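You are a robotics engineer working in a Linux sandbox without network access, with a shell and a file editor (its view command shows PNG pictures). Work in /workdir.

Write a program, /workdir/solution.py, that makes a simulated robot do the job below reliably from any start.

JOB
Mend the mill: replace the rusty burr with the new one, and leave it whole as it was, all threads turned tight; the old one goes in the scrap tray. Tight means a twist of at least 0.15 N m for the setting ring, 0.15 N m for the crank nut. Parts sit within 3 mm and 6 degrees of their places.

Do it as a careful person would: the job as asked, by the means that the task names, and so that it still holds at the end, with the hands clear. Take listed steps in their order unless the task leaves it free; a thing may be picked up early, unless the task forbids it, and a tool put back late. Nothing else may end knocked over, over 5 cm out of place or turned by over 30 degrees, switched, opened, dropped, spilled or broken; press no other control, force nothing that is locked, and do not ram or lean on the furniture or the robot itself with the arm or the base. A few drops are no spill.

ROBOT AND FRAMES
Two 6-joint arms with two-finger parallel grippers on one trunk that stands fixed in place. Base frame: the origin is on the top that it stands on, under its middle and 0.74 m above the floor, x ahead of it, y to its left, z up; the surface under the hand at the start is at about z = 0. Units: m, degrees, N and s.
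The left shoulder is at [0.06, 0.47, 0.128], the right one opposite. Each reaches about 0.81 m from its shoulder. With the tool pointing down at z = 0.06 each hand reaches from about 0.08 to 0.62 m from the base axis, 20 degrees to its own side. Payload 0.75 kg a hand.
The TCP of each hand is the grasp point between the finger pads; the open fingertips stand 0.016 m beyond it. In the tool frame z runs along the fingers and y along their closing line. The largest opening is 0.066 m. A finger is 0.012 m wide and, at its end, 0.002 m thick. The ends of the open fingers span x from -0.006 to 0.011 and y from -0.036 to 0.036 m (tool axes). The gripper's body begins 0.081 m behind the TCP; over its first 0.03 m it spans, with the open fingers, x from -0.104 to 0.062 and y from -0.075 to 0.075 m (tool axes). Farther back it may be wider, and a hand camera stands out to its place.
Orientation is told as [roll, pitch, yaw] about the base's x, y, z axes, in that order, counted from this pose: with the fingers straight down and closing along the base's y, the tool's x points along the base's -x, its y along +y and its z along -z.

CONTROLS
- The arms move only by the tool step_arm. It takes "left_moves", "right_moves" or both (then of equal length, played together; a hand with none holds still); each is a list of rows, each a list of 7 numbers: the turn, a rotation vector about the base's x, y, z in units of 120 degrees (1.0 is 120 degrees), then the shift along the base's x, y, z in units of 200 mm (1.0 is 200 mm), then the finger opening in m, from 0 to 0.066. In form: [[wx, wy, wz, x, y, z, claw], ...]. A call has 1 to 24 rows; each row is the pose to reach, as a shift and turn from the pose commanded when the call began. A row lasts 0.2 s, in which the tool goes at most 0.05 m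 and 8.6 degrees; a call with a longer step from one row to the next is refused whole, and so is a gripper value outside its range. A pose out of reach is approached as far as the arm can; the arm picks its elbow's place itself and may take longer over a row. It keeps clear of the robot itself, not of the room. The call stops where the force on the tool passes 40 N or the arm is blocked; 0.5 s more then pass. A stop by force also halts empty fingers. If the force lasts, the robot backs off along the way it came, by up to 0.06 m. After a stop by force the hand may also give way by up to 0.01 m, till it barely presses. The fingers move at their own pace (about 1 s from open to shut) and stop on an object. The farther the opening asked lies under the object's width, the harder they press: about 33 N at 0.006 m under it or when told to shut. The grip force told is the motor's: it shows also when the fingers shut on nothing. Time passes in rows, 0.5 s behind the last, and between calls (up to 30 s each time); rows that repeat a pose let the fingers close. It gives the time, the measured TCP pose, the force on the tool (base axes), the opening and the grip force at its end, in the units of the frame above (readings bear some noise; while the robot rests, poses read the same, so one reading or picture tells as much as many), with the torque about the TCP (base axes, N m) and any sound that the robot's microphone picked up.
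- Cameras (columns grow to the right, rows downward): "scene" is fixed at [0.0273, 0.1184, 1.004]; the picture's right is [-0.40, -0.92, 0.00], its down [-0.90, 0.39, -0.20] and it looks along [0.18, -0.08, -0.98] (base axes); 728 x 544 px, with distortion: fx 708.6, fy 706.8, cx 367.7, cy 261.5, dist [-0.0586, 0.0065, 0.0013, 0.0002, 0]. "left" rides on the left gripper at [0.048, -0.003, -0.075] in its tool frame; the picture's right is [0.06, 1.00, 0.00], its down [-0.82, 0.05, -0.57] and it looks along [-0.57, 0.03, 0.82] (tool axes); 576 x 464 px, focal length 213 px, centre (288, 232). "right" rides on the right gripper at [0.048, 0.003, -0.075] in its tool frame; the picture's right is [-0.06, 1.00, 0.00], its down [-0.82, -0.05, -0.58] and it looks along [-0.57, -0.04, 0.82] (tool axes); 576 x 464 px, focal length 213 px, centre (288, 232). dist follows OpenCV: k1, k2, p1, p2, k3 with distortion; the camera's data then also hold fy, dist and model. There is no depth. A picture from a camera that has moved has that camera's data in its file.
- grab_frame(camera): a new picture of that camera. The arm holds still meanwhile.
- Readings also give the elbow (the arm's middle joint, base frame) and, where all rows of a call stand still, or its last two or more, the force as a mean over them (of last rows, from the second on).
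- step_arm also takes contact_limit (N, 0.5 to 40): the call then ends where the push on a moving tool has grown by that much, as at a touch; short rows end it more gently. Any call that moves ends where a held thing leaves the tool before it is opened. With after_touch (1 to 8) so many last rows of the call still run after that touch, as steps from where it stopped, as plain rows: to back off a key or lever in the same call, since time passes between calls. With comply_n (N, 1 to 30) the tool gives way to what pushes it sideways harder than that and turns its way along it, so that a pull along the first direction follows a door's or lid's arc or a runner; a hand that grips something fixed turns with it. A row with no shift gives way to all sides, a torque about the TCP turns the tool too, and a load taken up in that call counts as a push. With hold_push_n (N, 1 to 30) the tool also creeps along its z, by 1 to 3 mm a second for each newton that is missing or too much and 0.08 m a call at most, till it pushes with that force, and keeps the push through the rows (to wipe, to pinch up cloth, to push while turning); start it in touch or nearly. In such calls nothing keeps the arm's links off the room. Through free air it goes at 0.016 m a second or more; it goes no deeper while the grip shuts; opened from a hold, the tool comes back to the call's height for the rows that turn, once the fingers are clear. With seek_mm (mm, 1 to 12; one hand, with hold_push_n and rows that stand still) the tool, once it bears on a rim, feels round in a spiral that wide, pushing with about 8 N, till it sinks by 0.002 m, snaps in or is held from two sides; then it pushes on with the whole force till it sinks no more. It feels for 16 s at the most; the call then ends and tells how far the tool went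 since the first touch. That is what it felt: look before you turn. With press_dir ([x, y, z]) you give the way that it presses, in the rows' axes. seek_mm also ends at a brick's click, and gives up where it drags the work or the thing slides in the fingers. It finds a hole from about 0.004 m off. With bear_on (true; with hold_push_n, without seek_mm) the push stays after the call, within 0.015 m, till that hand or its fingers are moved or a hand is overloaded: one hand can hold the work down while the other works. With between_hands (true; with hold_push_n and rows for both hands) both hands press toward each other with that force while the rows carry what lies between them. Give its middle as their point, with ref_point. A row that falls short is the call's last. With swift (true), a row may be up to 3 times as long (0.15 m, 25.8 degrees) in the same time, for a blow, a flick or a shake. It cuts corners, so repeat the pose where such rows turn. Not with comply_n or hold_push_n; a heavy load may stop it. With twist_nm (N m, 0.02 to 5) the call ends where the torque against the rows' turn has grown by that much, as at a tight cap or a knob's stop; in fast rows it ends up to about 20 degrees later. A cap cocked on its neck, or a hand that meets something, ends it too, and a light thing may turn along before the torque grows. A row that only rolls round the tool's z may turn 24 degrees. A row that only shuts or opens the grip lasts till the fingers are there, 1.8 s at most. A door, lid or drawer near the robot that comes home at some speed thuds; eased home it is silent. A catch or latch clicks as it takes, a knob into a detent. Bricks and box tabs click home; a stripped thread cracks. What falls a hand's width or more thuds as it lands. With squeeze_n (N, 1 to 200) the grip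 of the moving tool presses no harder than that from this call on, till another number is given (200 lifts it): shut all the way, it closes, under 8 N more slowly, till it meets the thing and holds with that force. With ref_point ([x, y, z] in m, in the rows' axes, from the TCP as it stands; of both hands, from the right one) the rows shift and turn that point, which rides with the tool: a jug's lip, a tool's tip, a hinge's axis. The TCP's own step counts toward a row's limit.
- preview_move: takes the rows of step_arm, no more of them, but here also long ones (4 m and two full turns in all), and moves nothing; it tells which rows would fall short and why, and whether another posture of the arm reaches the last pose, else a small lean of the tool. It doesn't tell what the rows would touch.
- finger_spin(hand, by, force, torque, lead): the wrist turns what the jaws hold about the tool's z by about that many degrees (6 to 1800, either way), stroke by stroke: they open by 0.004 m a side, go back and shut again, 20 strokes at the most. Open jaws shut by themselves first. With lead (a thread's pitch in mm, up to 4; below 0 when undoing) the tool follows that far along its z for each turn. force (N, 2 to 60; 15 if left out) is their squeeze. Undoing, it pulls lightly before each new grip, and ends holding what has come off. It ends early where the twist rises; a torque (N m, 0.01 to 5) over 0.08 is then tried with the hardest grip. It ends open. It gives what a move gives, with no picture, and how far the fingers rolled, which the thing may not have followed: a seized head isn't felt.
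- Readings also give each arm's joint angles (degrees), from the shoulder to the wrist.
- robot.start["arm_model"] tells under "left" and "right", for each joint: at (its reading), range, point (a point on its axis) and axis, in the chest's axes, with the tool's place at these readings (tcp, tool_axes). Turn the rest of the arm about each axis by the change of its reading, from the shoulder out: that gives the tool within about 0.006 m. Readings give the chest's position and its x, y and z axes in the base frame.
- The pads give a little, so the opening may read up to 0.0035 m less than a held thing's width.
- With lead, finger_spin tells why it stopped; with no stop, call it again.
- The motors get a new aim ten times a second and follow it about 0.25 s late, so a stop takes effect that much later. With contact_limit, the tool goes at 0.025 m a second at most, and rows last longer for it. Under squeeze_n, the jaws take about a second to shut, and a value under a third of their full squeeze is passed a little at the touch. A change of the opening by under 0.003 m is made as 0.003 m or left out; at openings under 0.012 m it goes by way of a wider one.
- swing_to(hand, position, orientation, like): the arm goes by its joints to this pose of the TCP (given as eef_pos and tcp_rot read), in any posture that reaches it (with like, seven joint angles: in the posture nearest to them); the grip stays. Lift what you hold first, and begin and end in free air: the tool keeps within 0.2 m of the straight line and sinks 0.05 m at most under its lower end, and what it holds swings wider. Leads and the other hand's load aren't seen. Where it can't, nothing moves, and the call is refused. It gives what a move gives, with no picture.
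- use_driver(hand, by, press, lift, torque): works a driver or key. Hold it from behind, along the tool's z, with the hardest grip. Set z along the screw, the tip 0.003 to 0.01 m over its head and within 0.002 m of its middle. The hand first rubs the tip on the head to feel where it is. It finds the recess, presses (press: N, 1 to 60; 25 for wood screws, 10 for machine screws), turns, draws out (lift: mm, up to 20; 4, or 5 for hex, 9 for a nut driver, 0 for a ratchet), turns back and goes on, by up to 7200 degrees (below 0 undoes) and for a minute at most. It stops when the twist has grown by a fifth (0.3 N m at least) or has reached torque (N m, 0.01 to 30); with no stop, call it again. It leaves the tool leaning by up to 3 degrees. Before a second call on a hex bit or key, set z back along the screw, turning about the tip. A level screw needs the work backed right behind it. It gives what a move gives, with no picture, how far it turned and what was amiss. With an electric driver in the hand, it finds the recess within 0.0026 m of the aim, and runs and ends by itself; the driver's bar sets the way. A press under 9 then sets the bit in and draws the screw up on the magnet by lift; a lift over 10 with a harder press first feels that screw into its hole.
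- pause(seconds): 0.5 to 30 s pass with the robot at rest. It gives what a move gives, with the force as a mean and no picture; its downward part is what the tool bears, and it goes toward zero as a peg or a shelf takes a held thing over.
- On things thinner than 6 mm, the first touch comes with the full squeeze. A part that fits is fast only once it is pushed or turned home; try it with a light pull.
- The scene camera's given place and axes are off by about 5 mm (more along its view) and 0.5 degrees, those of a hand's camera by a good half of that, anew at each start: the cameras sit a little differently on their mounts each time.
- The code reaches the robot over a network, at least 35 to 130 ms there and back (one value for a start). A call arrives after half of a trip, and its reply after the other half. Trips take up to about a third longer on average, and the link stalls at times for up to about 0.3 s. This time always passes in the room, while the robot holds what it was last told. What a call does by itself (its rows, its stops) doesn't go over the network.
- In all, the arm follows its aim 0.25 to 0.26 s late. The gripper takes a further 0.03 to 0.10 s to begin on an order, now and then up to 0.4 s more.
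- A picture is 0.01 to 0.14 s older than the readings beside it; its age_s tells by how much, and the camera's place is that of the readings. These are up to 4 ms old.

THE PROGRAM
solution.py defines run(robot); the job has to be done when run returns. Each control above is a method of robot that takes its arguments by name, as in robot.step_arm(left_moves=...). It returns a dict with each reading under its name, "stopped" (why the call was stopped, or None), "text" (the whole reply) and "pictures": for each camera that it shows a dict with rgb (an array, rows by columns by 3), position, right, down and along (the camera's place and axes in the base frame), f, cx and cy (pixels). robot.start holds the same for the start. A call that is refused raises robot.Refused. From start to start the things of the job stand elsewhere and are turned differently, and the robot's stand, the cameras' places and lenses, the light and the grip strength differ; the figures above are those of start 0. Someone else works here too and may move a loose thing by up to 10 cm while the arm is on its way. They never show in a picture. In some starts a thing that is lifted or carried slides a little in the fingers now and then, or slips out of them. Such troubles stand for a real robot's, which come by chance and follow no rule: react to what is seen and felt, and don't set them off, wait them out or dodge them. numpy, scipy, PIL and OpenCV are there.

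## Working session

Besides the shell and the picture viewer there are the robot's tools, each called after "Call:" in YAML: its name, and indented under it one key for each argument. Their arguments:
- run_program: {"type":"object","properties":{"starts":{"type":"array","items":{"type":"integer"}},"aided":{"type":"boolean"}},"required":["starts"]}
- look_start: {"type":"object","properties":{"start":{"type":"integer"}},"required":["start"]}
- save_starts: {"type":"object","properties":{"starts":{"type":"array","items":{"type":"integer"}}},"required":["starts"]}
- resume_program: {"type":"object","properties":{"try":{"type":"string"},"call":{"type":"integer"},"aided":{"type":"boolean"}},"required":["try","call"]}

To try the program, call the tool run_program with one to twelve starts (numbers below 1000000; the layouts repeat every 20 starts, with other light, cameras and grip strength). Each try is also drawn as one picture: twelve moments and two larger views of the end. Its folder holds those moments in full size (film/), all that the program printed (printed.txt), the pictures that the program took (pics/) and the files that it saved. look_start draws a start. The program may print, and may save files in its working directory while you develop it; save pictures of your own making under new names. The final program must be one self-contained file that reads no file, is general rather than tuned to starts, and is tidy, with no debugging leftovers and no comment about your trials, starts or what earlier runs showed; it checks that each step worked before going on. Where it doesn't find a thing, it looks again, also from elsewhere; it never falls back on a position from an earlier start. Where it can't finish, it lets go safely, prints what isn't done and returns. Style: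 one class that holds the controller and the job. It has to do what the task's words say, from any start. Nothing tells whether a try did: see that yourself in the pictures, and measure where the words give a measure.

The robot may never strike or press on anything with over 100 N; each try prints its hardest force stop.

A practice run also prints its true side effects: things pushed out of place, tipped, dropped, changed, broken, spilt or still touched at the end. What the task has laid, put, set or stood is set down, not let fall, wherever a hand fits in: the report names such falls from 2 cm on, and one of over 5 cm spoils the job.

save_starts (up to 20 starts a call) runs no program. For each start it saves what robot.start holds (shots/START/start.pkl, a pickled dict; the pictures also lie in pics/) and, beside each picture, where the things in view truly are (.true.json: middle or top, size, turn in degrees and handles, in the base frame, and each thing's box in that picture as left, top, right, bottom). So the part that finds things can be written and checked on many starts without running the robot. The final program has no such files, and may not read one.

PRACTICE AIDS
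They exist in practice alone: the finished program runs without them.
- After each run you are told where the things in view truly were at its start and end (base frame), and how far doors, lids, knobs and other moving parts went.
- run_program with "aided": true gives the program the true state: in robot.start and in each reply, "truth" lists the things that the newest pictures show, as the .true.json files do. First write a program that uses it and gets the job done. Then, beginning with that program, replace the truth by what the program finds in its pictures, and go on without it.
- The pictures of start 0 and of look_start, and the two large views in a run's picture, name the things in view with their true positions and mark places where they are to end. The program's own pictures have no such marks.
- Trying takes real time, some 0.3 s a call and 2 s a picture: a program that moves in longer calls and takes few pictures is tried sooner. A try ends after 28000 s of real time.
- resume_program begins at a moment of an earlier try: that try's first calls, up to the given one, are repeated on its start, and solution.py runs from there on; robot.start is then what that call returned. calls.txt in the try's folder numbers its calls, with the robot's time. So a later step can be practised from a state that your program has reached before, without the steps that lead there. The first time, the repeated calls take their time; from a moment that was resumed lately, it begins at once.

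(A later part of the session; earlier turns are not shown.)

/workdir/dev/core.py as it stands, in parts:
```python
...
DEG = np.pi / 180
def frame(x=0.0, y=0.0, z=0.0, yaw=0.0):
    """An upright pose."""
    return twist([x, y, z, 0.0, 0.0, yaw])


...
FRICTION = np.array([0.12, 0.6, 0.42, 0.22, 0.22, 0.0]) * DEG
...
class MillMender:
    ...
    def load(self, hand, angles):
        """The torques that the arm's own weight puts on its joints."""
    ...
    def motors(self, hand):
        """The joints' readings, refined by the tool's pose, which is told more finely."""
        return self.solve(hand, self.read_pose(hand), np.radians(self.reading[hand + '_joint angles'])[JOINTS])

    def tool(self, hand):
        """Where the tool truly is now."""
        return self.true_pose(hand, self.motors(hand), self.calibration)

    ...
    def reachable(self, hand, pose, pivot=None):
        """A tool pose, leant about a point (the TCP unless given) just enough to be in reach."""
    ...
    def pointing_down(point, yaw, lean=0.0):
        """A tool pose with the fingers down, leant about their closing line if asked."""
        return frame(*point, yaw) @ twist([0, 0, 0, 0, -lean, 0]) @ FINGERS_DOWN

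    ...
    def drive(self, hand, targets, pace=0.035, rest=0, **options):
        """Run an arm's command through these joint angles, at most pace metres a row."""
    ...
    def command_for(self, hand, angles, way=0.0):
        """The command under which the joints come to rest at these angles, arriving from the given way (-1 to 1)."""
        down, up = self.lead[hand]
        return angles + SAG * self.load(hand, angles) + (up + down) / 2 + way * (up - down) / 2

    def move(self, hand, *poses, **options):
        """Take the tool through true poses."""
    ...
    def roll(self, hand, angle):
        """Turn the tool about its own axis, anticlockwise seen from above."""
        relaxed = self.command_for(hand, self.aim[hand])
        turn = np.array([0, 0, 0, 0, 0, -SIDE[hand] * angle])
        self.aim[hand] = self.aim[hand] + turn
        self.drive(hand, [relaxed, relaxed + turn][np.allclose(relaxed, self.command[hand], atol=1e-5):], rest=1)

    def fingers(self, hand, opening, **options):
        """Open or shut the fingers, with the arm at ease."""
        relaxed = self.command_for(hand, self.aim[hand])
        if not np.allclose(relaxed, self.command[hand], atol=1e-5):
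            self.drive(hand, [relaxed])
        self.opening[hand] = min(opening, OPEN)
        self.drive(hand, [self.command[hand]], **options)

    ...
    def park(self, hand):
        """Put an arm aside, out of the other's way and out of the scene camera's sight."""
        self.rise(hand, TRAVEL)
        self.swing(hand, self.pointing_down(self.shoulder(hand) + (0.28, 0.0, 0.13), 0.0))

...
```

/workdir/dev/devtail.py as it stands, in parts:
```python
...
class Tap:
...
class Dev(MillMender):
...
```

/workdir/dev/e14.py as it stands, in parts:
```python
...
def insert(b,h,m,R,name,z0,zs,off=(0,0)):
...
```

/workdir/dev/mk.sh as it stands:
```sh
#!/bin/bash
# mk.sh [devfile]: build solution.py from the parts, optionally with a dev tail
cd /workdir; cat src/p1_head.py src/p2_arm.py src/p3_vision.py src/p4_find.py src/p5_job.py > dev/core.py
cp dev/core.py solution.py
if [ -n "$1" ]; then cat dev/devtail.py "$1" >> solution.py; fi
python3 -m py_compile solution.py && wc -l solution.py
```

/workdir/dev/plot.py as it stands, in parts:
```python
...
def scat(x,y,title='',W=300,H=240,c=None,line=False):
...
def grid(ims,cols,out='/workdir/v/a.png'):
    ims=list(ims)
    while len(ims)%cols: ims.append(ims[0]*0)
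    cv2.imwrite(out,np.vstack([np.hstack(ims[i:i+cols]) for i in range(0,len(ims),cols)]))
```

```bash
cd /workdir && cut -c1-210 runs/021_start0/log.txt | head -120
```

```text
   0    0.0 ===== 0 find the things
   3    3.8 mill s q0.94 at [210.0   0.5  -1.1] y62.6 t0.5 err [-0.0  0.5 -1.1] ey-0.4 T0
   3    3.8 board s q0.93 at [ 307.6 -256.3   -2.6] y90.3 t0.1 err [-0.4  0.7 -2.6] rel [-0.4  0.7 -2.6] T0
   3    3.8 tray s q0.92 at [294.6 191.0 -24.3] y97.0 t0.7 err [  3.6   2.0 -24.3] rel [  3.6   2.0 -24.3] T0
   6    9.6 mill r q0.98 at [217.9   1.4  -2.9] y61.0 t2.7 err [ 7.9  1.4 -2.9] ey-2.0 T0 surprise 4.7
   8   13.6 mill r q0.96 at [ 207.5    0.3    0.2] y61.1 t0.5 err [-2.5  0.3  0.2] ey-1.9 T0 surprise 2.69
  10   17.6 mill r q0.95 at [ 203.9    3.8    0.3] y61.2 t0.7 err [-6.1  3.8  0.3] ey-1.8 T0 surprise 10.62
  12   21.6 mill r q0.95 at [ 206.9    4.3    0.2] y62.1 t0.2 err [-3.1  4.3  0.2] ey-0.9 T0 surprise 1.56
  14   25.1 mill r q0.97 at [ 206.3    3.9    0.3] y62.2 t0.1 err [-3.7  3.9  0.3] ey-0.8 T0 surprise 2.4
  16   28.0 mill r q0.98 at [204.4   3.6  -0.6] y62.3 t0.1 err [-5.6  3.6 -0.6] ey-0.7 T0 surprise 4.41
  18   30.2 mill r q0.81 at [ 206.7    3.9    0.0] y62.3 t0.0 err [-3.3  3.9  0.0] ey-0.7 T0 surprise 18.22
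  20   32.4 mill r q0.95 at [204.7   2.0  -0.3] y62.5 t0.0 err [-5.3  2.0 -0.3] ey-0.5 T0 surprise 0.75
  20   32.4 cal [-0.65, -0.56, -0.14, 2.42, 1.05, -1.5, 0.03, 0.02, 0.25] [-2.3  4.1  2.5] [0.41, 0.22, 0.07] mill [ 204.9    1.9   62.5]
  24   36.5 new burr s q0.63 at [ 314.8 -209.3    8.6] y0.4 t0.7 err [-6.2  2.7  0.6] rel [-1.1  0.8  0.6] T0
  25   37.9 CHECKPOINT after 0
  25   37.9 ===== 1 take off the nut
  28   43.6 mill r q0.92 at [ 204.9    1.9    0.1] y62.4 t0.1 err [-5.1  1.9  0.1] ey-0.6 T0 surprise 0.82
  33   49.6 mill r q0.88 at [ 205.1    1.0    0.4] y62.4 t0.3 err [-4.9  1.0  0.4] ey-0.6 T0 surprise 5.47
  34   50.8 settle 1 [-0.5  0.1  4.2] -> [-0.1  0.0  0.3] rot 0.2 lead [[-14, -60, -42, -22, -15, 0], [11, 60, 36, 22, 22, 0]]
  37   54.0 break tool-mill [  0.6  -0.5 167.5] roll -147 F [0.9, 2.3, 9.2] Tz -0.09 w 0.0229 g 33.4
  38   55.0 break tool-mill [  0.7  -0.5 167.5] roll -132 F [0.3, -0.3, 6.6] Tz -0.06 w 0.0229 g 32.9
  39   56.0 break tool-mill [  0.8  -0.4 167.5] roll -117 F [0.4, 1.4, 9.0] Tz 0.0 w 0.0229 g 33.0
  40   57.1 break tool-mill [  0.9  -0.3 167.5] roll -102 F [1.5, 1.4, 8.8] Tz -0.03 w 0.0229 g 33.1
  41   58.7 undo tool-mill [ -1.7  -0.5 167.9] roll -37 F [-1.6, -3.3, -2.0] Tz -0.02 w 0.0229 g 33.1 turned 124.0
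  42   60.3 undo tool-mill [ -2.0  -0.5 168.2] roll 27 F [-2.0, -6.2, -2.2] Tz -0.01 w 0.0229 g 33.2 turned 188.0
  43   61.9 undo tool-mill [ -2.6  -0.8 168.4] roll 91 F [-2.3, -4.9, -0.2] Tz -0.07 w 0.0229 g 33.2 turned 252.0
  44   63.5 undo tool-mill [ -2.3  -1.1 168.7] roll 155 F [-2.1, -2.9, 0.9] Tz -0.07 w 0.0229 g 32.8 turned 316.0
  45   64.7 undo tool-mill [ -2.2  -1.1 168.6] roll 160 F [-0.9, -1.4, 0.0] Tz -0.06 w 0.0229 g 32.7 turned 321.5
  50   71.3 mill r q0.85 at [ 202.4    0.3    0.0] y64.7 t0.1 err [-5.6  2.3  0.0] ey-0.3 T0 surprise 3.24
  52   73.5 settle 2 [ 2.0  2.1  7.7] -> [-0.2  0.3 -1.0] rot 0.1 lead [[-14, -86, -42, -14, -16, 0], [13, 60, 44, 27, 22, 0]]
  55   77.3 undo tool-mill [   0.5    0.2  168.6] roll -97 F [-0.5, -0.8, -0.2] Tz -0.06 w 0.0229 g 22.5 turned 385.5
  56   79.0 undo tool-mill [   0.4    0.2  168.8] roll -33 F [-0.2, -1.7, -0.7] Tz -0.04 w 0.023 g 22.2 turned 449.5
  57   80.6 undo tool-mill [   0.4    0.2  169.0] roll 31 F [0.8, 1.3, -0.1] Tz -0.06 w 0.023 g 22.6 turned 513.5
  58   82.2 undo tool-mill [   0.2    0.2  169.1] roll 95 F [0.5, 2.5, -0.2] Tz -0.01 w 0.023 g 22.8 turned 577.5
  59   83.8 undo tool-mill [   0.2    0.1  169.2] roll 159 F [-1.0, -3.8, 1.6] Tz -0.01 w 0.0229 g 22.3 turned 641.5
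  64   90.5 mill r q0.89 at [ 202.0    0.2    0.1] y64.7 t0.1 err [-6.0  2.2  0.1] ey-0.3 T0 surprise 0.76
  67   93.7 settle 3 [ 0.5  0.6  5.9] -> [-0.4  0.3  0.5] rot 0.1 lead [[-23, -84, -24, -14, 0, 0], [0, 60, 29, 27, 11, 0]]
  70   97.5 undo tool-mill [  1.6  -0.1 173.1] roll -97 F [0.8, -0.7, 0.3] Tz 0.0 w 0.023 g 22.0 turned 705.5
  71   99.1 undo tool-mill [   1.3    0.7  173.1] roll -33 F [1.7, 4.3, 0.2] Tz -0.03 w 0.023 g 22.4 turned 769.5
  72  100.8 undo tool-mill [   0.5    0.9  173.2] roll 31 F [1.6, 6.4, 2.0] Tz -0.03 w 0.023 g 22.2 turned 833.5
  73  102.4 undo tool-mill [ -0.1   0.3 173.3] roll 95 F [0.3, 1.4, 3.4] Tz -0.03 w 0.023 g 22.6 turned 897.5
  74  104.0 undo tool-mill [  0.1  -0.5 173.5] roll 159 F [0.7, 2.8, 2.8] Tz -0.04 w 0.023 g 22.2 turned 961.5
  79  110.6 mill r q0.90 at [ 202.1    0.4    0.1] y64.7 t0.1 err [-5.9  2.4  0.1] ey-0.3 T0 surprise 0.69
  86  118.0 settle 7 [ 0.7 -0.7  4.5] -> [ 0.3  0.3  0.1] rot 0.2 lead [[-6, -96, -15, -14, -8, 0], [13, 54, 25, 27, 12, 0]]
  89  121.8 undo tool-mill [   0.3    0.4  172.4] roll -97 F [-1.1, -2.1, -0.2] Tz 0.0 w 0.0229 g 22.9 turned 1025.5
  90  123.4 undo tool-mill [   0.4    0.3  172.5] roll -33 F [1.1, 1.3, 0.6] Tz -0.03 w 0.0229 g 22.0 turned 1089.5
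  91  125.1 undo tool-mill [  0.6  -0.0 172.7] roll 31 F [0.1, -1.6, -0.7] Tz -0.02 w 0.0229 g 22.7 turned 1153.5
  92  126.7 undo tool-mill [  0.8  -0.0 172.8] roll 95 F [-0.9, -0.5, 0.5] Tz -0.01 w 0.0229 g 22.6 turned 1217.5
  93  128.3 undo tool-mill [   0.8    0.1  172.9] roll 159 F [-1.2, -2.1, 0.1] Tz -0.02 w 0.0229 g 23.0 turned 1281.5
  98  134.9 mill r q0.90 at [ 202.1    0.4    0.5] y64.7 t0.1 err [-5.9  2.4  0.5] ey-0.3 T0 surprise 2.32
 101  138.2 settle 3 [-0.5 -0.5  5.1] -> [-0.3  0.2 -0.0] rot 0.1 lead [[-23, -96, -42, -14, 0, 0], [13, 87, 12, 27, 44, 0]]
 104  142.0 undo tool-mill [   1.0    0.0  172.5] roll -97 F [0.6, 2.8, 1.7] Tz -0.05 w 0.023 g 22.7 turned 1345.5
 105  143.7 undo tool-mill [   0.8    0.4  172.7] roll -33 F [0.9, 0.2, 0.2] Tz -0.02 w 0.023 g 22.0 turned 1409.5
 106  145.3 undo tool-mill [   0.3    0.9  173.1] roll 31 F [1.3, 2.9, -0.9] Tz -0.05 w 0.023 g 21.9 turned 1473.5
 107  146.9 undo tool-mill [ -0.1   0.5 173.2] roll 95 F [-0.4, -3.8, 0.1] Tz -0.06 w 0.023 g 22.2 turned 1537.5
 108  148.5 undo tool-mill [   0.1    0.0  173.3] roll 159 F [-0.5, -2.8, 0.2] Tz -0.04 w 0.023 g 22.3 turned 1601.5
 113  155.2 mill r q0.90 at [ 201.8    0.8    0.2] y64.7 t0.0 err [-6.2  2.8  0.2] ey-0.3 T0 surprise 0.53
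 118  160.4 settle 5 [ 0.8  0.5  7.1] -> [-0.2 -0.1  0.6] rot 0.1 lead [[-19, -95, -42, -10, -1, 0], [6, 72, 2, 26, 43, 0]]
 121  164.2 undo tool-mill [  0.5  -0.0 175.0] roll -97 F [0.6, 2.9, 2.6] Tz -0.04 w 0.0231 g 22.2 turned 1665.5
 122  165.8 undo tool-mill [  0.6  -0.3 175.2] roll -33 F [1.0, 1.6, 0.4] Tz -0.02 w 0.0231 g 22.6 turned 1729.5
 123  167.5 undo tool-mill [  0.9  -0.3 175.3] roll 31 F [-0.2, -1.2, -0.2] Tz -0.03 w 0.0231 g 22.6 turned 1793.5
 124  169.1 undo tool-mill [  1.2  -0.1 175.5] roll 95 F [1.1, 3.0, 2.6] Tz -0.04 w 0.0231 g 22.1 turned 1857.5
 125  170.7 undo tool-mill [   1.0    0.2  175.6] roll 159 F [0.4, 0.4, -0.4] Tz -0.05 w 0.023 g 22.5 turned 1921.5
 130  177.3 mill r q0.86 at [ 201.7    0.6    0.1] y64.7 t0.1 err [-6.3  2.6  0.1] ey-0.3 T0 surprise 0.89
 131  178.5 settle 1 [ 0.6  0.6  3.5] -> [ 0.3  0.2  0.9] rot 0.3 lead [[-19, -82, -42, -10, 0, 0], [8, 72, 0, 26, 43, 0]]
 134  182.4 undo tool-mill [   0.7    0.1  174.3] roll -97 F [-1.1, -2.8, -0.2] Tz -0.02 w 0.0229 g 22.5 turned 1985.5
 135  184.0 undo tool-mill [   1.0    0.2  175.0] roll -33 F [1.0, 1.6, -0.5] Tz -0.02 w 0.0229 g 22.2 turned 2049.5
 136  185.6 undo tool-mill [   1.0    0.2  175.1] roll 31 F [-0.1, -0.4, 0.1] Tz -0.04 w 0.0229 g 22.6 turned 2113.5
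 137  187.2 undo tool-mill [   1.0    0.2  175.2] roll 95 F [1.0, 1.9, 0.3] Tz 0.02 w 0.0229 g 22.7 turned 2177.5
 138  188.8 undo tool-mill [   0.9    0.6  175.3] roll 159 F [1.1, 3.6, 1.1] Tz -0.02 w 0.0229 g 22.2 turned 2241.5
 143  195.5 mill r q0.87 at [201.9   0.7  -0.0] y64.7 t0.0 err [-6.1  2.7 -0.0] ey-0.3 T0 surprise 0.3
 147  199.7 settle 4 [-0.5  1.4  7.8] -> [-0.0 -0.1 -0.7] rot 0.1 lead [[-18, -92, -59, -12, 0, 0], [8, 62, 19, 29, 43, 0]]
 150  203.6 undo tool-mill [ -0.1   0.3 174.7] roll -97 F [1.5, 2.5, -0.5] Tz -0.04 w 0.023 g 22.4 turned 2305.5
 151  205.2 undo tool-mill [  0.4  -0.1 177.3] roll -33 F [-1.3, -4.9, -2.7] Tz -0.03 w 0.023 g 22.9 turned 2369.5
 152  206.8 undo tool-mill [   0.5    1.0  179.8] roll 31 F [-0.8, -4.1, -1.8] Tz 0.01 w 0.023 g 22.2 turned 2433.5
 153  208.4 undo tool-mill [   0.1    0.7  176.8] roll 95 F [1.2, 1.7, 1.8] Tz -0.03 w 0.023 g 22.2 turned 2497.5
 154  210.0 undo tool-mill [   1.0    0.8  176.2] roll 159 F [0.4, 3.3, 0.8] Tz -0.02 w 0.023 g 22.6 turned 2561.5
 159  216.6 mill r q0.87 at [202.0   0.8  -0.1] y64.7 t0.0 err [-6.0  2.8 -0.1] ey-0.3 T0 surprise 0.23
 160  217.8 settle 1 [ 0.6  0.5  7.1] -> [-0.4  0.2  1.0] rot 0.2 lead [[-18, -92, -59, -12, 0, 0], [7, 71, 16, 29, 43, 0]]
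 163  221.7 undo tool-mill [ -0.4   0.5 175.9] roll -97 F [0.2, 1.2, 0.2] Tz -0.21 w 0.0231 g 22.8 turned 2625.5
 164  223.3 undo tool-mill [  0.3  -0.0 176.7] roll -33 F [-0.9, -2.6, -0.5] Tz -0.17 w 0.023 g 22.3 turned 2689.5
 165  224.9 undo tool-mill [   0.2    0.1  177.8] roll 31 F [-2.9, -7.1, -5.4] Tz -0.19 w 0.0232 g 23.1 turned 2753.5
 166  226.5 undo tool-mill [ -1.2   0.6 178.3] roll 95 F [-1.2, -2.5, 6.0] Tz -0.24 w 0.023 g 22.6 turned 2817.5
 167  228.1 undo tool-mill [   1.3    0.8  177.6] roll 159 F [-0.5, -3.0, -2.8] Tz -0.3 w 0.023 g 22.3 turned 2881.5
 172  234.7 mill r q0.87 at [ 202.3    0.8    0.3] y65.4 t0.0 err [-5.7  2.8  0.3] ey0.4 T0 surprise 0.98
 180  243.0 settle 8 [-0.1  0.5  3.2] -> [-0.1  0.5 -0.4] rot 0.2 lead [[-23, -92, -73, -14, -5, 0], [11, 76, 19, 29, 44, 0]]
 183  246.8 undo tool-mill [   0.3    0.0  175.9] roll -97 F [1.3, 2.9, 1.0] Tz 0.0 w 0.023 g 22.5 turned 2945.5
 184  248.4 undo tool-mill [   0.3    0.2  177.7] roll -33 F [-1.2, -5.6, -2.7] Tz 0.02 w 0.023 g 22.2 turned 3009.5
 185  250.1 undo tool-mill [   0.4    0.5  178.2] roll 31 F [-0.9, -2.6, -0.7] Tz -0.03 w 0.023 g 22.3 turned 3073.5
 186  251.7 undo tool-mill [   0.4    0.8  178.2] roll 95 F [-0.4, 0.1, 0.4] Tz -0.02 w 0.023 g 22.4 turned 3137.5
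 187  253.3 undo tool-mill [   0.3    0.9  178.2] roll 159 F [0.3, 1.3, 0.0] Tz 0.01 w 0.023 g 22.4 turned 3201.5
 192  260.1 mill r q0.88 at [ 202.1    1.3    0.0] y65.4 t0.0 err [-5.9  3.3  0.0] ey0.4 T0 surprise 0.12
 200  268.4 settle 8 [ 0.4  0.7  5.4] -> [-0.2 -0.2  0.4] rot 0.2 lead [[-23, -120, -55, -14, -35, 0], [3, 65, 55, 29, 26, 0]]
 203  272.2 undo tool-mill [ -0.7   0.7 175.6] roll -97 F [-1.6, -0.1, 0.0] Tz 0.0 w 0.0231 g 22.8 turned 3265.5
 204  273.8 undo tool-mill [ -0.5  -0.4 175.6] roll -33 F [-2.5, -3.3, -0.3] Tz 0.01 w 0.0231 g 22.4 turned 3329.5
 205  275.4 undo tool-mill [  1.2  -1.3 175.9] roll 31 F [-1.1, -5.6, -0.2] Tz -0.02 w 0.0231 g 22.3 turned 3393.5
 206  277.1 undo tool-mill [   1.7    0.0  177.7] roll 95 F [0.6, 0.8, 0.4] Tz -0.03 w 0.0231 g 22.5 turned 3457.5
 207  278.7 undo tool-mill [   1.6    0.9  177.2] roll 159 F [0.6, 2.5, 0.0] Tz 0.0 w 0.0229 g 22.1 turned 3521.5
 212  285.3 mill r q0.86 at [202.2   1.1  -0.2] y65.4 t0.0 err [-5.8  2.1 -0.2] ey0.4 T0 surprise 0.23
 220  293.6 settle 8 [ 1.0  1.1  4.4] -> [ 0.1  0.2  0.3] rot 0.2 lead [[-16, -80, -40, -21, 0, 0], [13, 62, 7, 29, 35, 0]]
 223  297.4 undo tool-mill [ -0.2   0.5 177.0] roll -97 F [1.1, 1.3, 0.3] Tz 0.02 w 0.0231 g 22.9 turned 3585.5
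 224  299.0 undo tool-mill [ -0.3  -0.1 179.0] roll -33 F [-1.6, -3.8, -1.8] Tz -0.02 w 0.0231 g 23.4 turned 3649.5
 225  300.7 undo tool-mill [   0.4    0.0  179.3] roll 31 F [-1.7, -3.8, -1.5] Tz 0.02 w 0.0231 g 22.9 turned 3713.5
 226  302.3 undo tool-mill [   0.4    0.0  179.5] roll 95 F [1.1, 1.9, 0.6] Tz 0.0 w 0.0231 g 23.1 turned 3777.5
 227  303.9 undo tool-mill [   0.6    0.2  179.5] roll 159 F [1.2, 2.7, 0.1] Tz 0.02 w 0.0231 g 22.8 turned 3841.5
 232  310.5 mill r q0.85 at [ 202.1    1.5    0.2] y65.3 t0.0 err [-5.9  2.5  0.2] ey0.3 T0 surprise 0.53
 235  313.8 settle 3 [-0.2  0.1  6.1] -> [-0.1 -0.2 -0.3] rot 0.1 lead [[-16, -80, -41, -28, 0, 0], [16, 72, 8, 29, 40, 0]]
 238  317.7 undo tool-mill [   0.6    0.1  177.5] roll -97 F [0.4, -0.3, 0.0] Tz 0.0 w 0.0231 g 22.5 turned 3905.5
 239  319.3 undo tool-mill [  0.5  -0.0 177.5] roll -33 F [1.7, 2.6, 1.6] Tz 0.0 w 0.0231 g 22.5 turned 3969.5
 240  320.9 undo tool-mill [  0.6  -0.4 177.5] roll 31 F [-1.3, -3.4, -0.7] Tz -0.01 w 0.0231 g 22.8 turned 4033.5
 241  322.5 undo tool-mill [   0.8    0.1  177.5] roll 95 F [1.3, 4.9, 3.2] Tz 0.01 w 0.0231 g 22.6 turned 4097.5
 242  324.1 undo tool-mill [  0.5  -0.4 177.6] roll 159 F [-0.2, -1.3, -0.1] Tz -0.02 w 0.0231 g 22.5 turned 4161.5
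 247  330.8 mill r q0.84 at [ 202.1    1.2    0.1] y65.3 t0.0 err [-5.9  2.2  0.1] ey0.3 T0 surprise 0.2
 255  339.2 settle 8 [-0.0  0.2  3.5] -> [-1.1  0.5 -1.0] rot 0.2 lead [[-16, -85, -70, -25, 0, 0], [16, 73, 0, 21, 44, 0]]
 258  343.1 undo tool-mill [ -0.4   1.1 179.8] roll -97 F [0.2, -1.7, 1.5] Tz -0.05 w 0.0231 g 22.7 turned 4225.5
 259  344.7 undo tool-mill [  0.1  -0.2 180.0] roll -33 F [-0.7, -3.5, -0.5] Tz 0.02 w 0.0231 g 22.5 turned 4289.5
 260  346.3 undo tool-mill [  1.2  -0.5 179.8] roll 31 F [-0.3, 0.3, 3.9] Tz 0.02 w 0.0231 g 23.2 turned 4353.5
 261  348.0 undo tool-mill [   1.5    0.0  180.0] roll 95 F [2.1, 6.9, 3.8] Tz -0.01 w 0.0231 g 22.5 turned 4417.5
 262  349.6 undo tool-mill [   1.0    0.8  179.9] roll 159 F [0.7, 1.2, 0.3] Tz -0.01 w 0.0231 g 22.1 turned 4481.5
Traceback (most recent call last):
```

```bash
cd /workdir && cut -c1-210 runs/021_start10/log.txt | tail -62
```

```text
  76  104.3 mill r q0.82 at [374.4 -10.5   0.1] y108.8 t0.2 err [ 2.4 -1.5  0.1] ey-0.2 T0 surprise 2.42
  81  109.7 settle 5 [ 0.1  0.4  9.5] -> [ 0.3  0.3 -1.2] rot 0.2 lead [[-23, -70, -17, -10, -9, 0], [17, 86, 66, 19, 3, 0]]
  84  113.4 undo tool-mill [ -1.0   0.3 174.9] roll -93 F [-1.1, -0.8, 2.4] Tz -0.05 w 0.0232 g 23.2 turned 696.6
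  85  115.1 undo tool-mill [ -1.1  -0.2 174.9] roll -29 F [3.2, 6.1, 7.2] Tz -0.04 w 0.0229 g 22.3 turned 760.6
  86  116.7 undo tool-mill [ -0.7  -0.2 175.0] roll 35 F [-6.7, -10.0, -0.1] Tz -0.05 w 0.0229 g 22.6 turned 824.6
  87  118.3 undo tool-mill [ -0.4  -0.1 175.1] roll 99 F [1.1, 1.9, 5.4] Tz -0.04 w 0.0232 g 22.8 turned 888.6
  88  120.0 undo tool-mill [ -0.4   0.2 175.1] roll 160 F [0.7, 2.1, 4.5] Tz 0.0 w 0.0229 g 22.7 turned 949.2
  93  126.7 mill r q0.88 at [374.5 -10.2  -0.0] y108.8 t0.1 err [ 2.5 -1.2 -0.0] ey-0.2 T0 surprise 1.43
  95  129.0 settle 2 [-0.4 -0.1  3.4] -> [-0.3 -0.2 -0.1] rot 0.3 lead [[-23, -79, -7, -13, -9, 0], [17, 71, 82, 19, 2, 0]]
  98  132.9 undo tool-mill [ -0.0  -0.1 166.1] roll -93 F [7.3, 11.8, 5.3] Tz -0.04 w 0.0211 g 22.4 turned 1013.2
  99  134.6 undo tool-mill [ -0.5  -0.6 166.2] roll -29 F [1.6, 3.6, 0.2] Tz -0.06 w 0.0211 g 22.8 turned 1077.2
 100  136.2 undo tool-mill [ -1.1  -0.3 165.9] roll 35 F [5.3, 7.4, 2.4] Tz -0.01 w 0.0208 g 22.6 turned 1141.2
 101  137.8 undo tool-mill [ -1.8  -0.5 166.4] roll 99 F [1.7, 2.8, -0.2] Tz -0.03 w 0.0208 g 21.8 turned 1205.2
 102  139.5 undo tool-mill [ -1.7  -0.8 166.6] roll 160 F [-4.2, -5.7, -7.3] Tz -0.03 w 0.0208 g 21.9 turned 1265.8
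 107  146.4 mill r q0.89 at [374.2 -11.6  -0.1] y107.9 t0.1 err [ 2.2 -0.6 -0.1] ey-0.1 T0 surprise 1.98
 115  155.1 settle 8 [ 0.3  0.8 -3.6] -> [-0.6 -0.2 -5.3] rot 0.5 lead [[-13, -71, -31, -13, 0, 0], [16, 102, 47, 9, 26, 0]]
 118  159.0 undo tool-mill [ -0.3   0.1 168.1] roll -93 F [5.5, 8.0, 6.9] Tz 0.03 w 0.0214 g 22.6 turned 1329.8
 119  160.7 undo tool-mill [ -0.3   0.2 168.2] roll -29 F [4.2, 4.5, 1.1] Tz 0.01 w 0.0214 g 23.1 turned 1393.8
 120  162.3 undo tool-mill [ -0.8   0.1 168.2] roll 35 F [-6.5, -8.6, -3.4] Tz -0.02 w 0.0214 g 22.2 turned 1457.8
 121  163.9 undo tool-mill [ -0.6   0.2 168.1] roll 99 F [-5.5, -9.1, -5.1] Tz -0.06 w 0.0211 g 22.5 turned 1521.8
 122  165.6 undo tool-mill [ -0.7   0.1 168.2] roll 160 F [-6.2, -9.4, -4.0] Tz -0.05 w 0.0211 g 22.0 turned 1582.4
 127  172.6 mill r q0.84 at [374.3 -11.9   0.5] y107.6 t0.0 err [ 2.3 -0.9  0.5] ey0.6 T0 surprise 2.05
 128  173.8 settle 1 [-0.2  0.6  3.8] -> [ 0.3 -0.2  0.3] rot 0.2 lead [[-7, -62, -31, -13, 0, 0], [16, 102, 34, 1, 26, 0]]
 131  177.7 undo tool-mill [ -0.1   0.1 170.5] roll -93 F [3.2, 4.8, 0.2] Tz 0.02 w 0.022 g 20.8 turned 1646.4
 132  179.4 undo tool-mill [ -0.1   0.6 170.5] roll -29 F [0.4, 0.5, -0.3] Tz -0.02 w 0.022 g 20.7 turned 1710.4
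 133  181.0 undo tool-mill [ -0.7   0.2 170.4] roll 35 F [-3.4, -5.9, -1.3] Tz -0.07 w 0.0217 g 20.0 turned 1774.4
 134  182.6 undo tool-mill [ -1.1   0.1 170.3] roll 99 F [-1.4, -1.2, 0.4] Tz -0.05 w 0.0217 g 19.7 turned 1838.4
 135  184.3 undo tool-mill [ -1.2   0.1 170.5] roll 160 F [-6.1, -9.1, -3.4] Tz -0.08 w 0.0217 g 20.5 turned 1899.0
 140  191.2 mill r q0.82 at [374.1 -12.6   0.1] y107.1 t0.1 err [ 2.1 -0.6  0.1] ey0.1 T0 surprise 0.94
 148  199.8 settle 8 [ 0.2  0.8  4.2] -> [ 0.3 -0.6 -0.2] rot 0.2 lead [[-12, -46, -66, -13, -6, 0], [19, 89, 19, 13, 26, 0]]
 151  203.8 undo tool-mill [ -1.2   0.4 170.5] roll -93 F [-1.1, -0.9, -1.5] Tz -0.01 w 0.0217 g 22.5 turned 1963.0
 152  205.4 undo tool-mill [ -0.6   0.6 170.3] roll -29 F [5.0, 5.4, 3.5] Tz -0.05 w 0.0217 g 23.1 turned 2027.0
 153  207.1 undo tool-mill [ -0.6   0.5 170.1] roll 35 F [-1.1, -1.9, -0.3] Tz 0.0 w 0.0214 g 22.2 turned 2091.0
 154  208.7 undo tool-mill [ -0.6   0.6 170.1] roll 99 F [5.3, 7.6, 5.8] Tz -0.06 w 0.0214 g 22.7 turned 2155.0
 155  210.3 undo tool-mill [ -0.5   0.9 173.5] roll 160 F [2.3, 4.7, 1.8] Tz -0.01 w 0.0214 g 22.3 turned 2215.6
 156  211.8 slide at [373.7 -11.3 158.3] y-147.7 t1.0 tool-mill [ -0.6   0.9 178.3] roll 160 F [5.7, 9.0, 0.7] Tz 0.02 w 0.0214 g 22.6 off [-0.5  1.1] goal 164.5
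 157  211.8 mill r q0.96 at [374.0 -12.1   0.1] y107.0 t0.1 err [ 2.0 -0.1  0.1] ey0.0 T0 surprise 0.57
 157  211.8 held nut r q0.51 at [376.5 -10.2 157.9] y-147.8 t4.0 err [ 4.5  0.8 -3.1] rel [ 2.4  0.9 -3.1] T3 change [-2.0  0.0 -0.5  0.4  3.0 -0.0]
 162  221.2 held nut r q0.47 at [ 410.7 -385.4   73.2] y13.6 t1.1 err [ 0.7 -0.4 -2.8] rel [-1.4 -0.3 -2.8] T2 change [ 0.2 -0.1  1.3 -0.0 -1.2 -0.0]
 162  221.2 there new burr r q0.56 at [ 324.6 -182.9    8.0] y0.7 t0.0 err [ 2.6 -3.9  0.0] rel [ 0.5 -3.8  0.0] T0 scores [0.0, 0.56]
 164  225.1 down nut at [ 410.3 -384.9    5.4] y13.7 t0.1
 168  228.2 there nut r q0.61 at [ 410.3 -384.9    8.0] y13.7 t0.0 err [ 0.3 -0.9  0.0] rel [-1.8 -0.8  0.0] T0 scores [0.61]
 169  229.3 CHECKPOINT after 1
 169  229.3 ===== 2 take off the crank
 174  237.6 mill r q0.83 at [374.4 -12.0   0.2] y107.0 t0.1 err [ 2.4  0.0  0.2] ey0.0 T0 surprise 1.59
 174  237.6 crank r q0.63 at [373.7 -11.0 136.9] y107.4 t6.3 err [ 2.4 -0.8  9.9] ey0.4 T7
 185  250.3 settle 8 [-0.0 -1.1 -3.8] -> [ 0.1  0.4 -0.5] rot 0.0 lead [[-13, -72, -30, -13, 0, 0], [18, 66, 28, 19, 4, 0]]
 187  251.8 mill r q0.44 at [375.2 -14.5  -0.4] y107.0 t0.1 err [ 3.2 -2.5 -0.4] ey-0.0 T0 surprise 4.48
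 187  251.8 mill r q0.41 at [375.0 -14.4  -0.3] y107.2 t0.1 err [ 3.0 -2.4 -0.3] ey0.2 T0 surprise 3.85
Traceback (most recent call last):
  File "solution.py", line 1276, in dev
    action(*arguments)
    ~~~~~~^^^^^^^^^^^^
  File "solution.py", line 1137, in take_off
    self.grip_in_mill(hand, name)
    ~~~~~~~~~~~~~~~~~^^^^^^^^^^^^
  File "solution.py", line 997, in grip_in_mill
    self.watch_mill(hand)
    ~~~~~~~~~~~~~~~^^^^^^
  File "solution.py", line 633, in watch_mill
    raise RuntimeError('the mill is not where it was')
RuntimeError: the mill is not where it was
```

```bash
cd /workdir && cat > dev/t2.py <<'EOF'


def run(robot):
    sys.stdout = open('log.txt', 'w', buffering=1)
    m = Dev(Tap(robot)); h = 'right'; out = {}
    m.park('left'); m.park('right')
    for tag, p in (('near', (0.25, -0.05, 0.24)), ('far', (0.40, -0.02, 0.24)), ('board', (0.3, -0.27, 0.12))):
        pose = m.reachable(h, m.pointing_down(p, 1.0))
        m.move(h, pose); goal = m.aim[h]; c = m.command_for(h, goal); rec = []
        stairs = np.r_[0, np.arange(1, 13), np.arange(11, -13, -1), np.arange(-11, 13), 0]
        for k in stairs:
            d = k * np.array([.04, .12, .09, .05, .05, .1]) * DEG
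            m.drive(h, [c + d]); rec.append(np.r_[d, m.motors(h) - goal] / DEG)
        out[tag] = np.array(rec)
        def show(t): print(tag, t, np.round((m.motors(h) - goal) / DEG, 2).tolist(), (m.tool(h)[:3, 3] - pose[:3, 3]) * 1e3)
        for way in (1, -1):
            m.lead[h] = np.array([-FRICTION, FRICTION])
            m.move(h, m.reachable(h, frame(z=way * .02) @ pose)); m.move(h, pose); show('arrive')
            m.drive(h, [m.command[h]], rest=4); show('wait')
            m.drive(h, [c]); show('relax')
            m.fingers(h, 0.02); show('shut'); m.fingers(h, .04); show('open')
            m.roll(h, 1.); show('roll'); m.roll(h, -1.); show('roll back')
    pickle.dump(out, open('out.pkl', 'wb'))
EOF
dev/mk.sh dev/t2.py; cat dev/plot.py
```

```text
1307 solution.py
import numpy as np,cv2
def scat(x,y,title='',W=300,H=240,c=None,line=False):
    im=np.full((H,W,3),255,np.uint8); x=np.array(x,float);y=np.array(y,float)
    x0,x1,y0,y1=x.min(),x.max()+1e-9,y.min(),y.max()+1e-9
    u=25+(x-x0)/(x1-x0)*(W-35); v=H-20-(y-y0)/(y1-y0)*(H-40)
    if x0<0<x1: a=int(25-x0/(x1-x0)*(W-35)); cv2.line(im,(a,15),(a,H-15),(200,200,200))
    if y0<0<y1: a=int(H-20+y0/(y1-y0)*(H-40)); cv2.line(im,(15,a),(W-5,a),(200,200,200))
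    cols=[(200,0,0),(0,150,0),(0,0,220),(0,160,160),(160,0,160),(0,0,0)]
    for i in range(len(x)):
        cv2.circle(im,(int(u[i]),int(v[i])),2,cols[int(c[i])%6] if c is not None else cols[0],-1)
        if line and i: cv2.line(im,(int(u[i-1]),int(v[i-1])),(int(u[i]),int(v[i])),(150,150,150))
    cv2.putText(im,f'{title} y {y0:.2f}..{y1:.2f}',(3,12),0,.4,(0,0,0)); cv2.putText(im,f'x {x0:.2f}..{x1:.2f}',(3,H-4),0,.4,(0,0,0))
    return im
def grid(ims,cols,out='/workdir/v/a.png'):
    ims=list(ims)
    while len(ims)%cols: ims.append(ims[0]*0)
    cv2.imwrite(out,np.vstack([np.hstack(ims[i:i+cols]) for i in range(0,len(ims),cols)]))
```

Call:
run_program:
  starts: [0,10,3]
  aided: true

```text
start 0: the program ran to its end; ended at 221 s after 239 calls; force stops 0; side effects: none; picture: runs/022_start0/film.png
truly, at the start (base frame, m): spice mill box middle [0.21, 0.0, 0.08], turned 63.0 degrees; new burr middle [0.321, -0.212, 0.029], turned 34.0 degrees; mill crank middle [0.23, 0.037, 0.157], turned 63.0 degrees; setting ring middle [0.21, 0.0, 0.132], turned 63.0 degrees; crank nut middle [0.21, 0.0, 0.161], turned 63.0 degrees; rusty burr middle [0.21, 0.0, 0.091], turned 63.0 degrees; scrap tray top [0.291, 0.189, 0.004], turned 97.0 degrees; scrap tray middle [0.291, 0.189, 0.012], turned 97.0 degrees; mill parts board middle [0.308, -0.257, 0.009], turned 90.0 degrees
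truly, at the end (base frame, m): spice mill box middle [0.21, 0.0, 0.08], turned 63.0 degrees; new burr middle [0.321, -0.212, 0.029], turned 34.0 degrees; mill crank middle [0.23, 0.037, 0.157], turned 63.0 degrees; setting ring middle [0.21, 0.0, 0.132], turned 63.0 degrees; crank nut middle [0.21, 0.0, 0.161], turned 63.0 degrees; rusty burr middle [0.21, 0.0, 0.091], turned 63.0 degrees; scrap tray top [0.291, 0.189, 0.004], turned 97.0 degrees; mill parts board middle [0.308, -0.257, 0.009], turned 90.0 degrees; scrap tray middle [0.291, 0.189, 0.012], turned 97.0 degrees

start 10: the program ran to its end; ended at 227 s after 239 calls; force stops 0; side effects: none; picture: runs/022_start10/film.png
truly, at the start (base frame, m): spice mill box middle [0.373, -0.006, 0.08], turned 110.0 degrees; new burr middle [0.322, -0.179, 0.029], turned -177.0 degrees; mill crank middle [0.359, 0.033, 0.157], turned 110.0 degrees; setting ring middle [0.373, -0.006, 0.132], turned 110.0 degrees; crank nut middle [0.373, -0.006, 0.161], turned 110.0 degrees; rusty burr middle [0.373, -0.006, 0.091], turned 110.0 degrees; scrap tray top [0.346, 0.182, 0.004], turned 126.0 degrees; scrap tray middle [0.346, 0.182, 0.012], turned 126.0 degrees; mill parts board middle [0.366, -0.291, 0.009], turned 77.0 degrees
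truly, at the end (base frame, m): spice mill box middle [0.373, -0.006, 0.08], turned 110.0 degrees; new burr middle [0.322, -0.179, 0.029], turned -177.0 degrees; mill spring middle [0.373, -0.006, 0.12], turned 110.0 degrees; mill crank middle [0.359, 0.033, 0.157], turned 110.0 degrees; setting ring middle [0.373, -0.006, 0.132], turned 110.0 degrees; crank nut middle [0.373, -0.006, 0.161], turned 110.0 degrees; rusty burr middle [0.373, -0.006, 0.091], turned 110.0 degrees; scrap tray top [0.346, 0.182, 0.004], turned 126.0 degrees; mill parts board middle [0.366, -0.291, 0.009], turned 77.0 degrees; scrap tray middle [0.346, 0.182, 0.012], turned 126.0 degrees

start 3: the program ran to its end; ended at 226 s after 239 calls; force stops 0; side effects: none; picture: runs/022_start3/film.png
truly, at the start (base frame, m): spice mill box middle [0.224, -0.005, 0.08], turned 118.0 degrees; new burr middle [0.115, -0.154, 0.021], turned -96.0 degrees; mill spring middle [0.224, -0.005, 0.12], turned 118.0 degrees; mill crank middle [0.204, 0.032, 0.157], turned 118.0 degrees; setting ring middle [0.224, -0.005, 0.132], turned 118.0 degrees; crank nut middle [0.224, -0.005, 0.161], turned 118.0 degrees; rusty burr middle [0.224, -0.005, 0.091], turned 118.0 degrees; scrap tray top [0.151, 0.165, 0.004], turned 95.0 degrees; scrap tray middle [0.151, 0.165, 0.012], turned 95.0 degrees; mill parts board middle [0.262, -0.241, 0.009], turned 88.0 degrees
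truly, at the end (base frame, m): spice mill box middle [0.224, -0.005, 0.08], turned 118.0 degrees; new burr middle [0.115, -0.154, 0.021], turned -96.0 degrees; mill spring middle [0.224, -0.005, 0.12], turned 118.0 degrees; mill crank middle [0.204, 0.032, 0.157], turned 118.0 degrees; setting ring middle [0.224, -0.005, 0.132], turned 118.0 degrees; crank nut middle [0.224, -0.005, 0.161], turned 118.0 degrees; rusty burr middle [0.224, -0.005, 0.091], turned 118.0 degrees; scrap tray top [0.151, 0.165, 0.004], turned 95.0 degrees; mill parts board middle [0.262, -0.241, 0.009], turned 88.0 degrees; scrap tray middle [0.151, 0.165, 0.012], turned 95.0 degrees
```

```bash
cd /workdir; cat runs/022_start0/log.txt; grep far runs/022_start10/log.txt; python3 - <<'EOF'
import sys,pickle; sys.path.insert(0,'dev')
from plot import *
ims=[]
for s in (0,10):
    o=pickle.load(open(f'runs/022_start{s}/out.pkl','rb'))
    for tag in o:
        for j in range(5): ims.append(scat(o[tag][:,j],o[tag][:,6+j],f'{s} {tag} j{j}',line=True))
grid(ims,5)
EOF
```

```text
near arrive [-0.08, 0.34, -0.12, 0.23, -0.05, 0.06] [ 0.3  1.1 -2.1]
near wait [-0.07, 0.25, -0.0, 0.23, -0.08, 0.07] [ 0.1  0.8 -2.0]
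near relax [-0.08, 0.26, -0.49, 0.22, 0.3, 0.06] [ 0.2  0.7  0.4]
near shut [-0.07, 0.31, -0.64, 0.22, 0.4, 0.06] [ 0.2  0.8  0.8]
near open [-0.08, 0.23, -0.54, 0.2, 0.28, 0.06] [ 0.3  0.8  0.9]
near roll [-0.08, 0.25, -0.54, -0.14, 0.29, -57.31] [ 1.4  0.3  0.8]
near roll back [-0.08, 0.25, -0.55, 0.0, 0.3, -0.28] [ 0.9  0.5  0.8]
near arrive [-0.06, -0.12, -0.8, 0.03, 0.41, -0.16] [ 0.5  0.1  5.1]
near wait [-0.05, -0.05, -1.01, 0.03, 0.55, -0.15] [ 0.5  0.3  5.6]
near relax [-0.06, -0.04, -1.02, 0.03, 0.56, -0.16] [ 0.6  0.3  5.6]
near shut [-0.06, -0.05, -1.0, 0.03, 0.53, -0.16] [ 0.6  0.3  5.5]
near open [-0.07, 0.03, -1.08, 0.04, 0.64, -0.17] [ 0.6  0.3  5.3]
near roll [-0.03, 0.05, -0.66, -0.13, 0.32, -56.76] [ 0.9  0.3  3.0]
near roll back [-0.01, 0.07, -0.7, -0.04, 0.33, -0.22] [ 0.5  0.6  3.0]
far arrive [-0.1, 0.71, -1.89, -0.09, 1.28, -0.07] [ 0.8 -1.0  2.7]
far wait [-0.09, 0.92, -2.24, -0.1, 1.52, -0.07] [ 0.8 -0.9  2.4]
far relax [-0.06, 1.12, -2.7, -0.08, 1.49, -0.03] [ 1.2  0.2  3.1]
far shut [-0.04, 0.98, -2.53, -0.18, 1.34, -0.03] [ 1.3  0.1  3.6]
far open [-0.05, 0.97, -2.51, -0.17, 1.33, -0.04] [ 1.4 -0.0  3.6]
far roll [-0.04, 1.25, -1.76, -0.12, 1.0, -57.2] [ 1.6  0.7 -3.2]
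far roll back [-0.01, 0.66, -0.31, -0.13, 0.05, -0.0] [ 1.4  0.9 -4.8]
far arrive [0.07, -0.85, 0.79, -0.09, -0.34, 0.1] [-1.3 -1.1  4.1]
far wait [0.08, -0.44, -0.02, -0.11, 0.26, 0.1] [-1.4 -1.1  4.2]
far relax [0.07, -0.38, -0.16, -0.1, 0.25, 0.09] [-1.1 -0.9  4.5]
far shut [0.04, -0.47, 0.58, -0.1, -0.21, 0.06] [-0.7 -0.8  1.5]
far open [0.06, -0.24, -0.47, -0.2, 0.5, 0.06] [-0.8 -1.3  4.6]
far roll [0.04, -0.05, -1.41, -0.06, 0.89, -56.97] [-0.9 -0.8  7.8]
far roll back [0.07, -0.12, -0.41, -0.15, 0.22, -0.11] [-0.4 -0.2  3.3]
board arrive [0.05, -0.05, 0.08, -0.06, 0.16, 0.07] [-0.8 -0.6 -0.1]
board wait [0.09, 0.02, 0.26, -0.1, 0.0, 0.12] [-1.2 -0.8 -1.4]
board relax [0.2, 0.01, 0.23, -0.1, 0.04, 0.34] [-1.6 -0.3 -1.2]
board shut [0.24, 0.01, 0.2, -0.1, 0.08, 0.37] [-1.7 -0.1 -1.0]
board open [0.24, -0.0, 0.19, -0.09, 0.1, 0.47] [-1.7 -0.1 -0.9]
board roll [0.15, 0.03, 0.1, -0.02, 0.19, -57.15] [-1.4 -0.2 -0.6]
board roll back [0.21, -0.03, 0.01, -0.06, 0.21, 0.13] [-1.2  0.2  0.1]
board arrive [0.35, 0.1, -0.4, -0.07, 0.18, 0.58] [ 0.1  2.3  1.4]
board wait [0.37, 0.06, -0.51, -0.07, 0.33, 0.59] [ 0.1  2.4  2.2]
board relax [0.35, -0.01, -0.46, -0.04, 0.25, 0.56] [ 0.1  2.4  2.3]
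board shut [0.35, -0.01, -0.46, -0.04, 0.25, 0.56] [ 0.1  2.4  2.3]
board open [0.35, -0.0, -0.45, -0.04, 0.23, 0.56] [ 0.1  2.4  2.2]
board roll [0.37, 0.03, -0.39, -0.06, 0.16, -56.71] [ 0.0  2.4  1.7]
board roll back [0.12, -0.01, -0.25, -0.04, 0.04, -0.47] [ 0.6  1.2  1.3]
far arrive [0.09, -0.17, -0.06, 0.01, 0.14, 0.03] [-1.2 -0.0  1.9]
far wait [0.07, -0.26, 0.54, -0.01, -0.08, 0.0] [-1.2 -0.4 -0.5]
far relax [0.07, -0.09, 0.23, 0.0, -0.03, 0.0] [-0.8  0.1 -0.4]
far shut [0.03, -0.17, -0.48, 0.04, 0.36, -0.02] [-0.9 -0.4  4.1]
far open [0.01, -0.15, -0.5, 0.06, 0.26, -0.04] [-0.5 -0.2  4.1]
far roll [0.04, -0.1, -0.8, -0.05, 0.33, -56.97] [-0.3 -0.0  5.3]
far roll back [0.07, 0.19, -1.9, -0.08, 1.21, 0.1] [-1.0 -0.6  7.9]
far arrive [0.05, 1.42, -3.38, -0.11, 1.96, 0.06] [ 0.4  0.7  3.6]
far wait [0.08, 1.28, -3.05, -0.21, 1.67, 0.08] [ 0.6  0.9  3.4]
far relax [0.02, 1.21, -1.4, -0.03, 0.6, 0.04] [ 1.3  1.9 -4.4]
far shut [0.03, 1.24, -1.53, -0.03, 0.7, 0.05] [ 1.2  1.9 -4.1]
far open [0.03, 1.29, -1.67, -0.03, 0.78, 0.05] [ 1.2  1.9 -3.9]
far roll [0.04, 1.03, -0.64, -0.08, 0.15, -56.79] [ 1.3  2.0 -6.6]
far roll back [0.02, 0.63, -1.66, -0.07, 0.93, -0.05] [ 0.3  0.3  2.5]
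```

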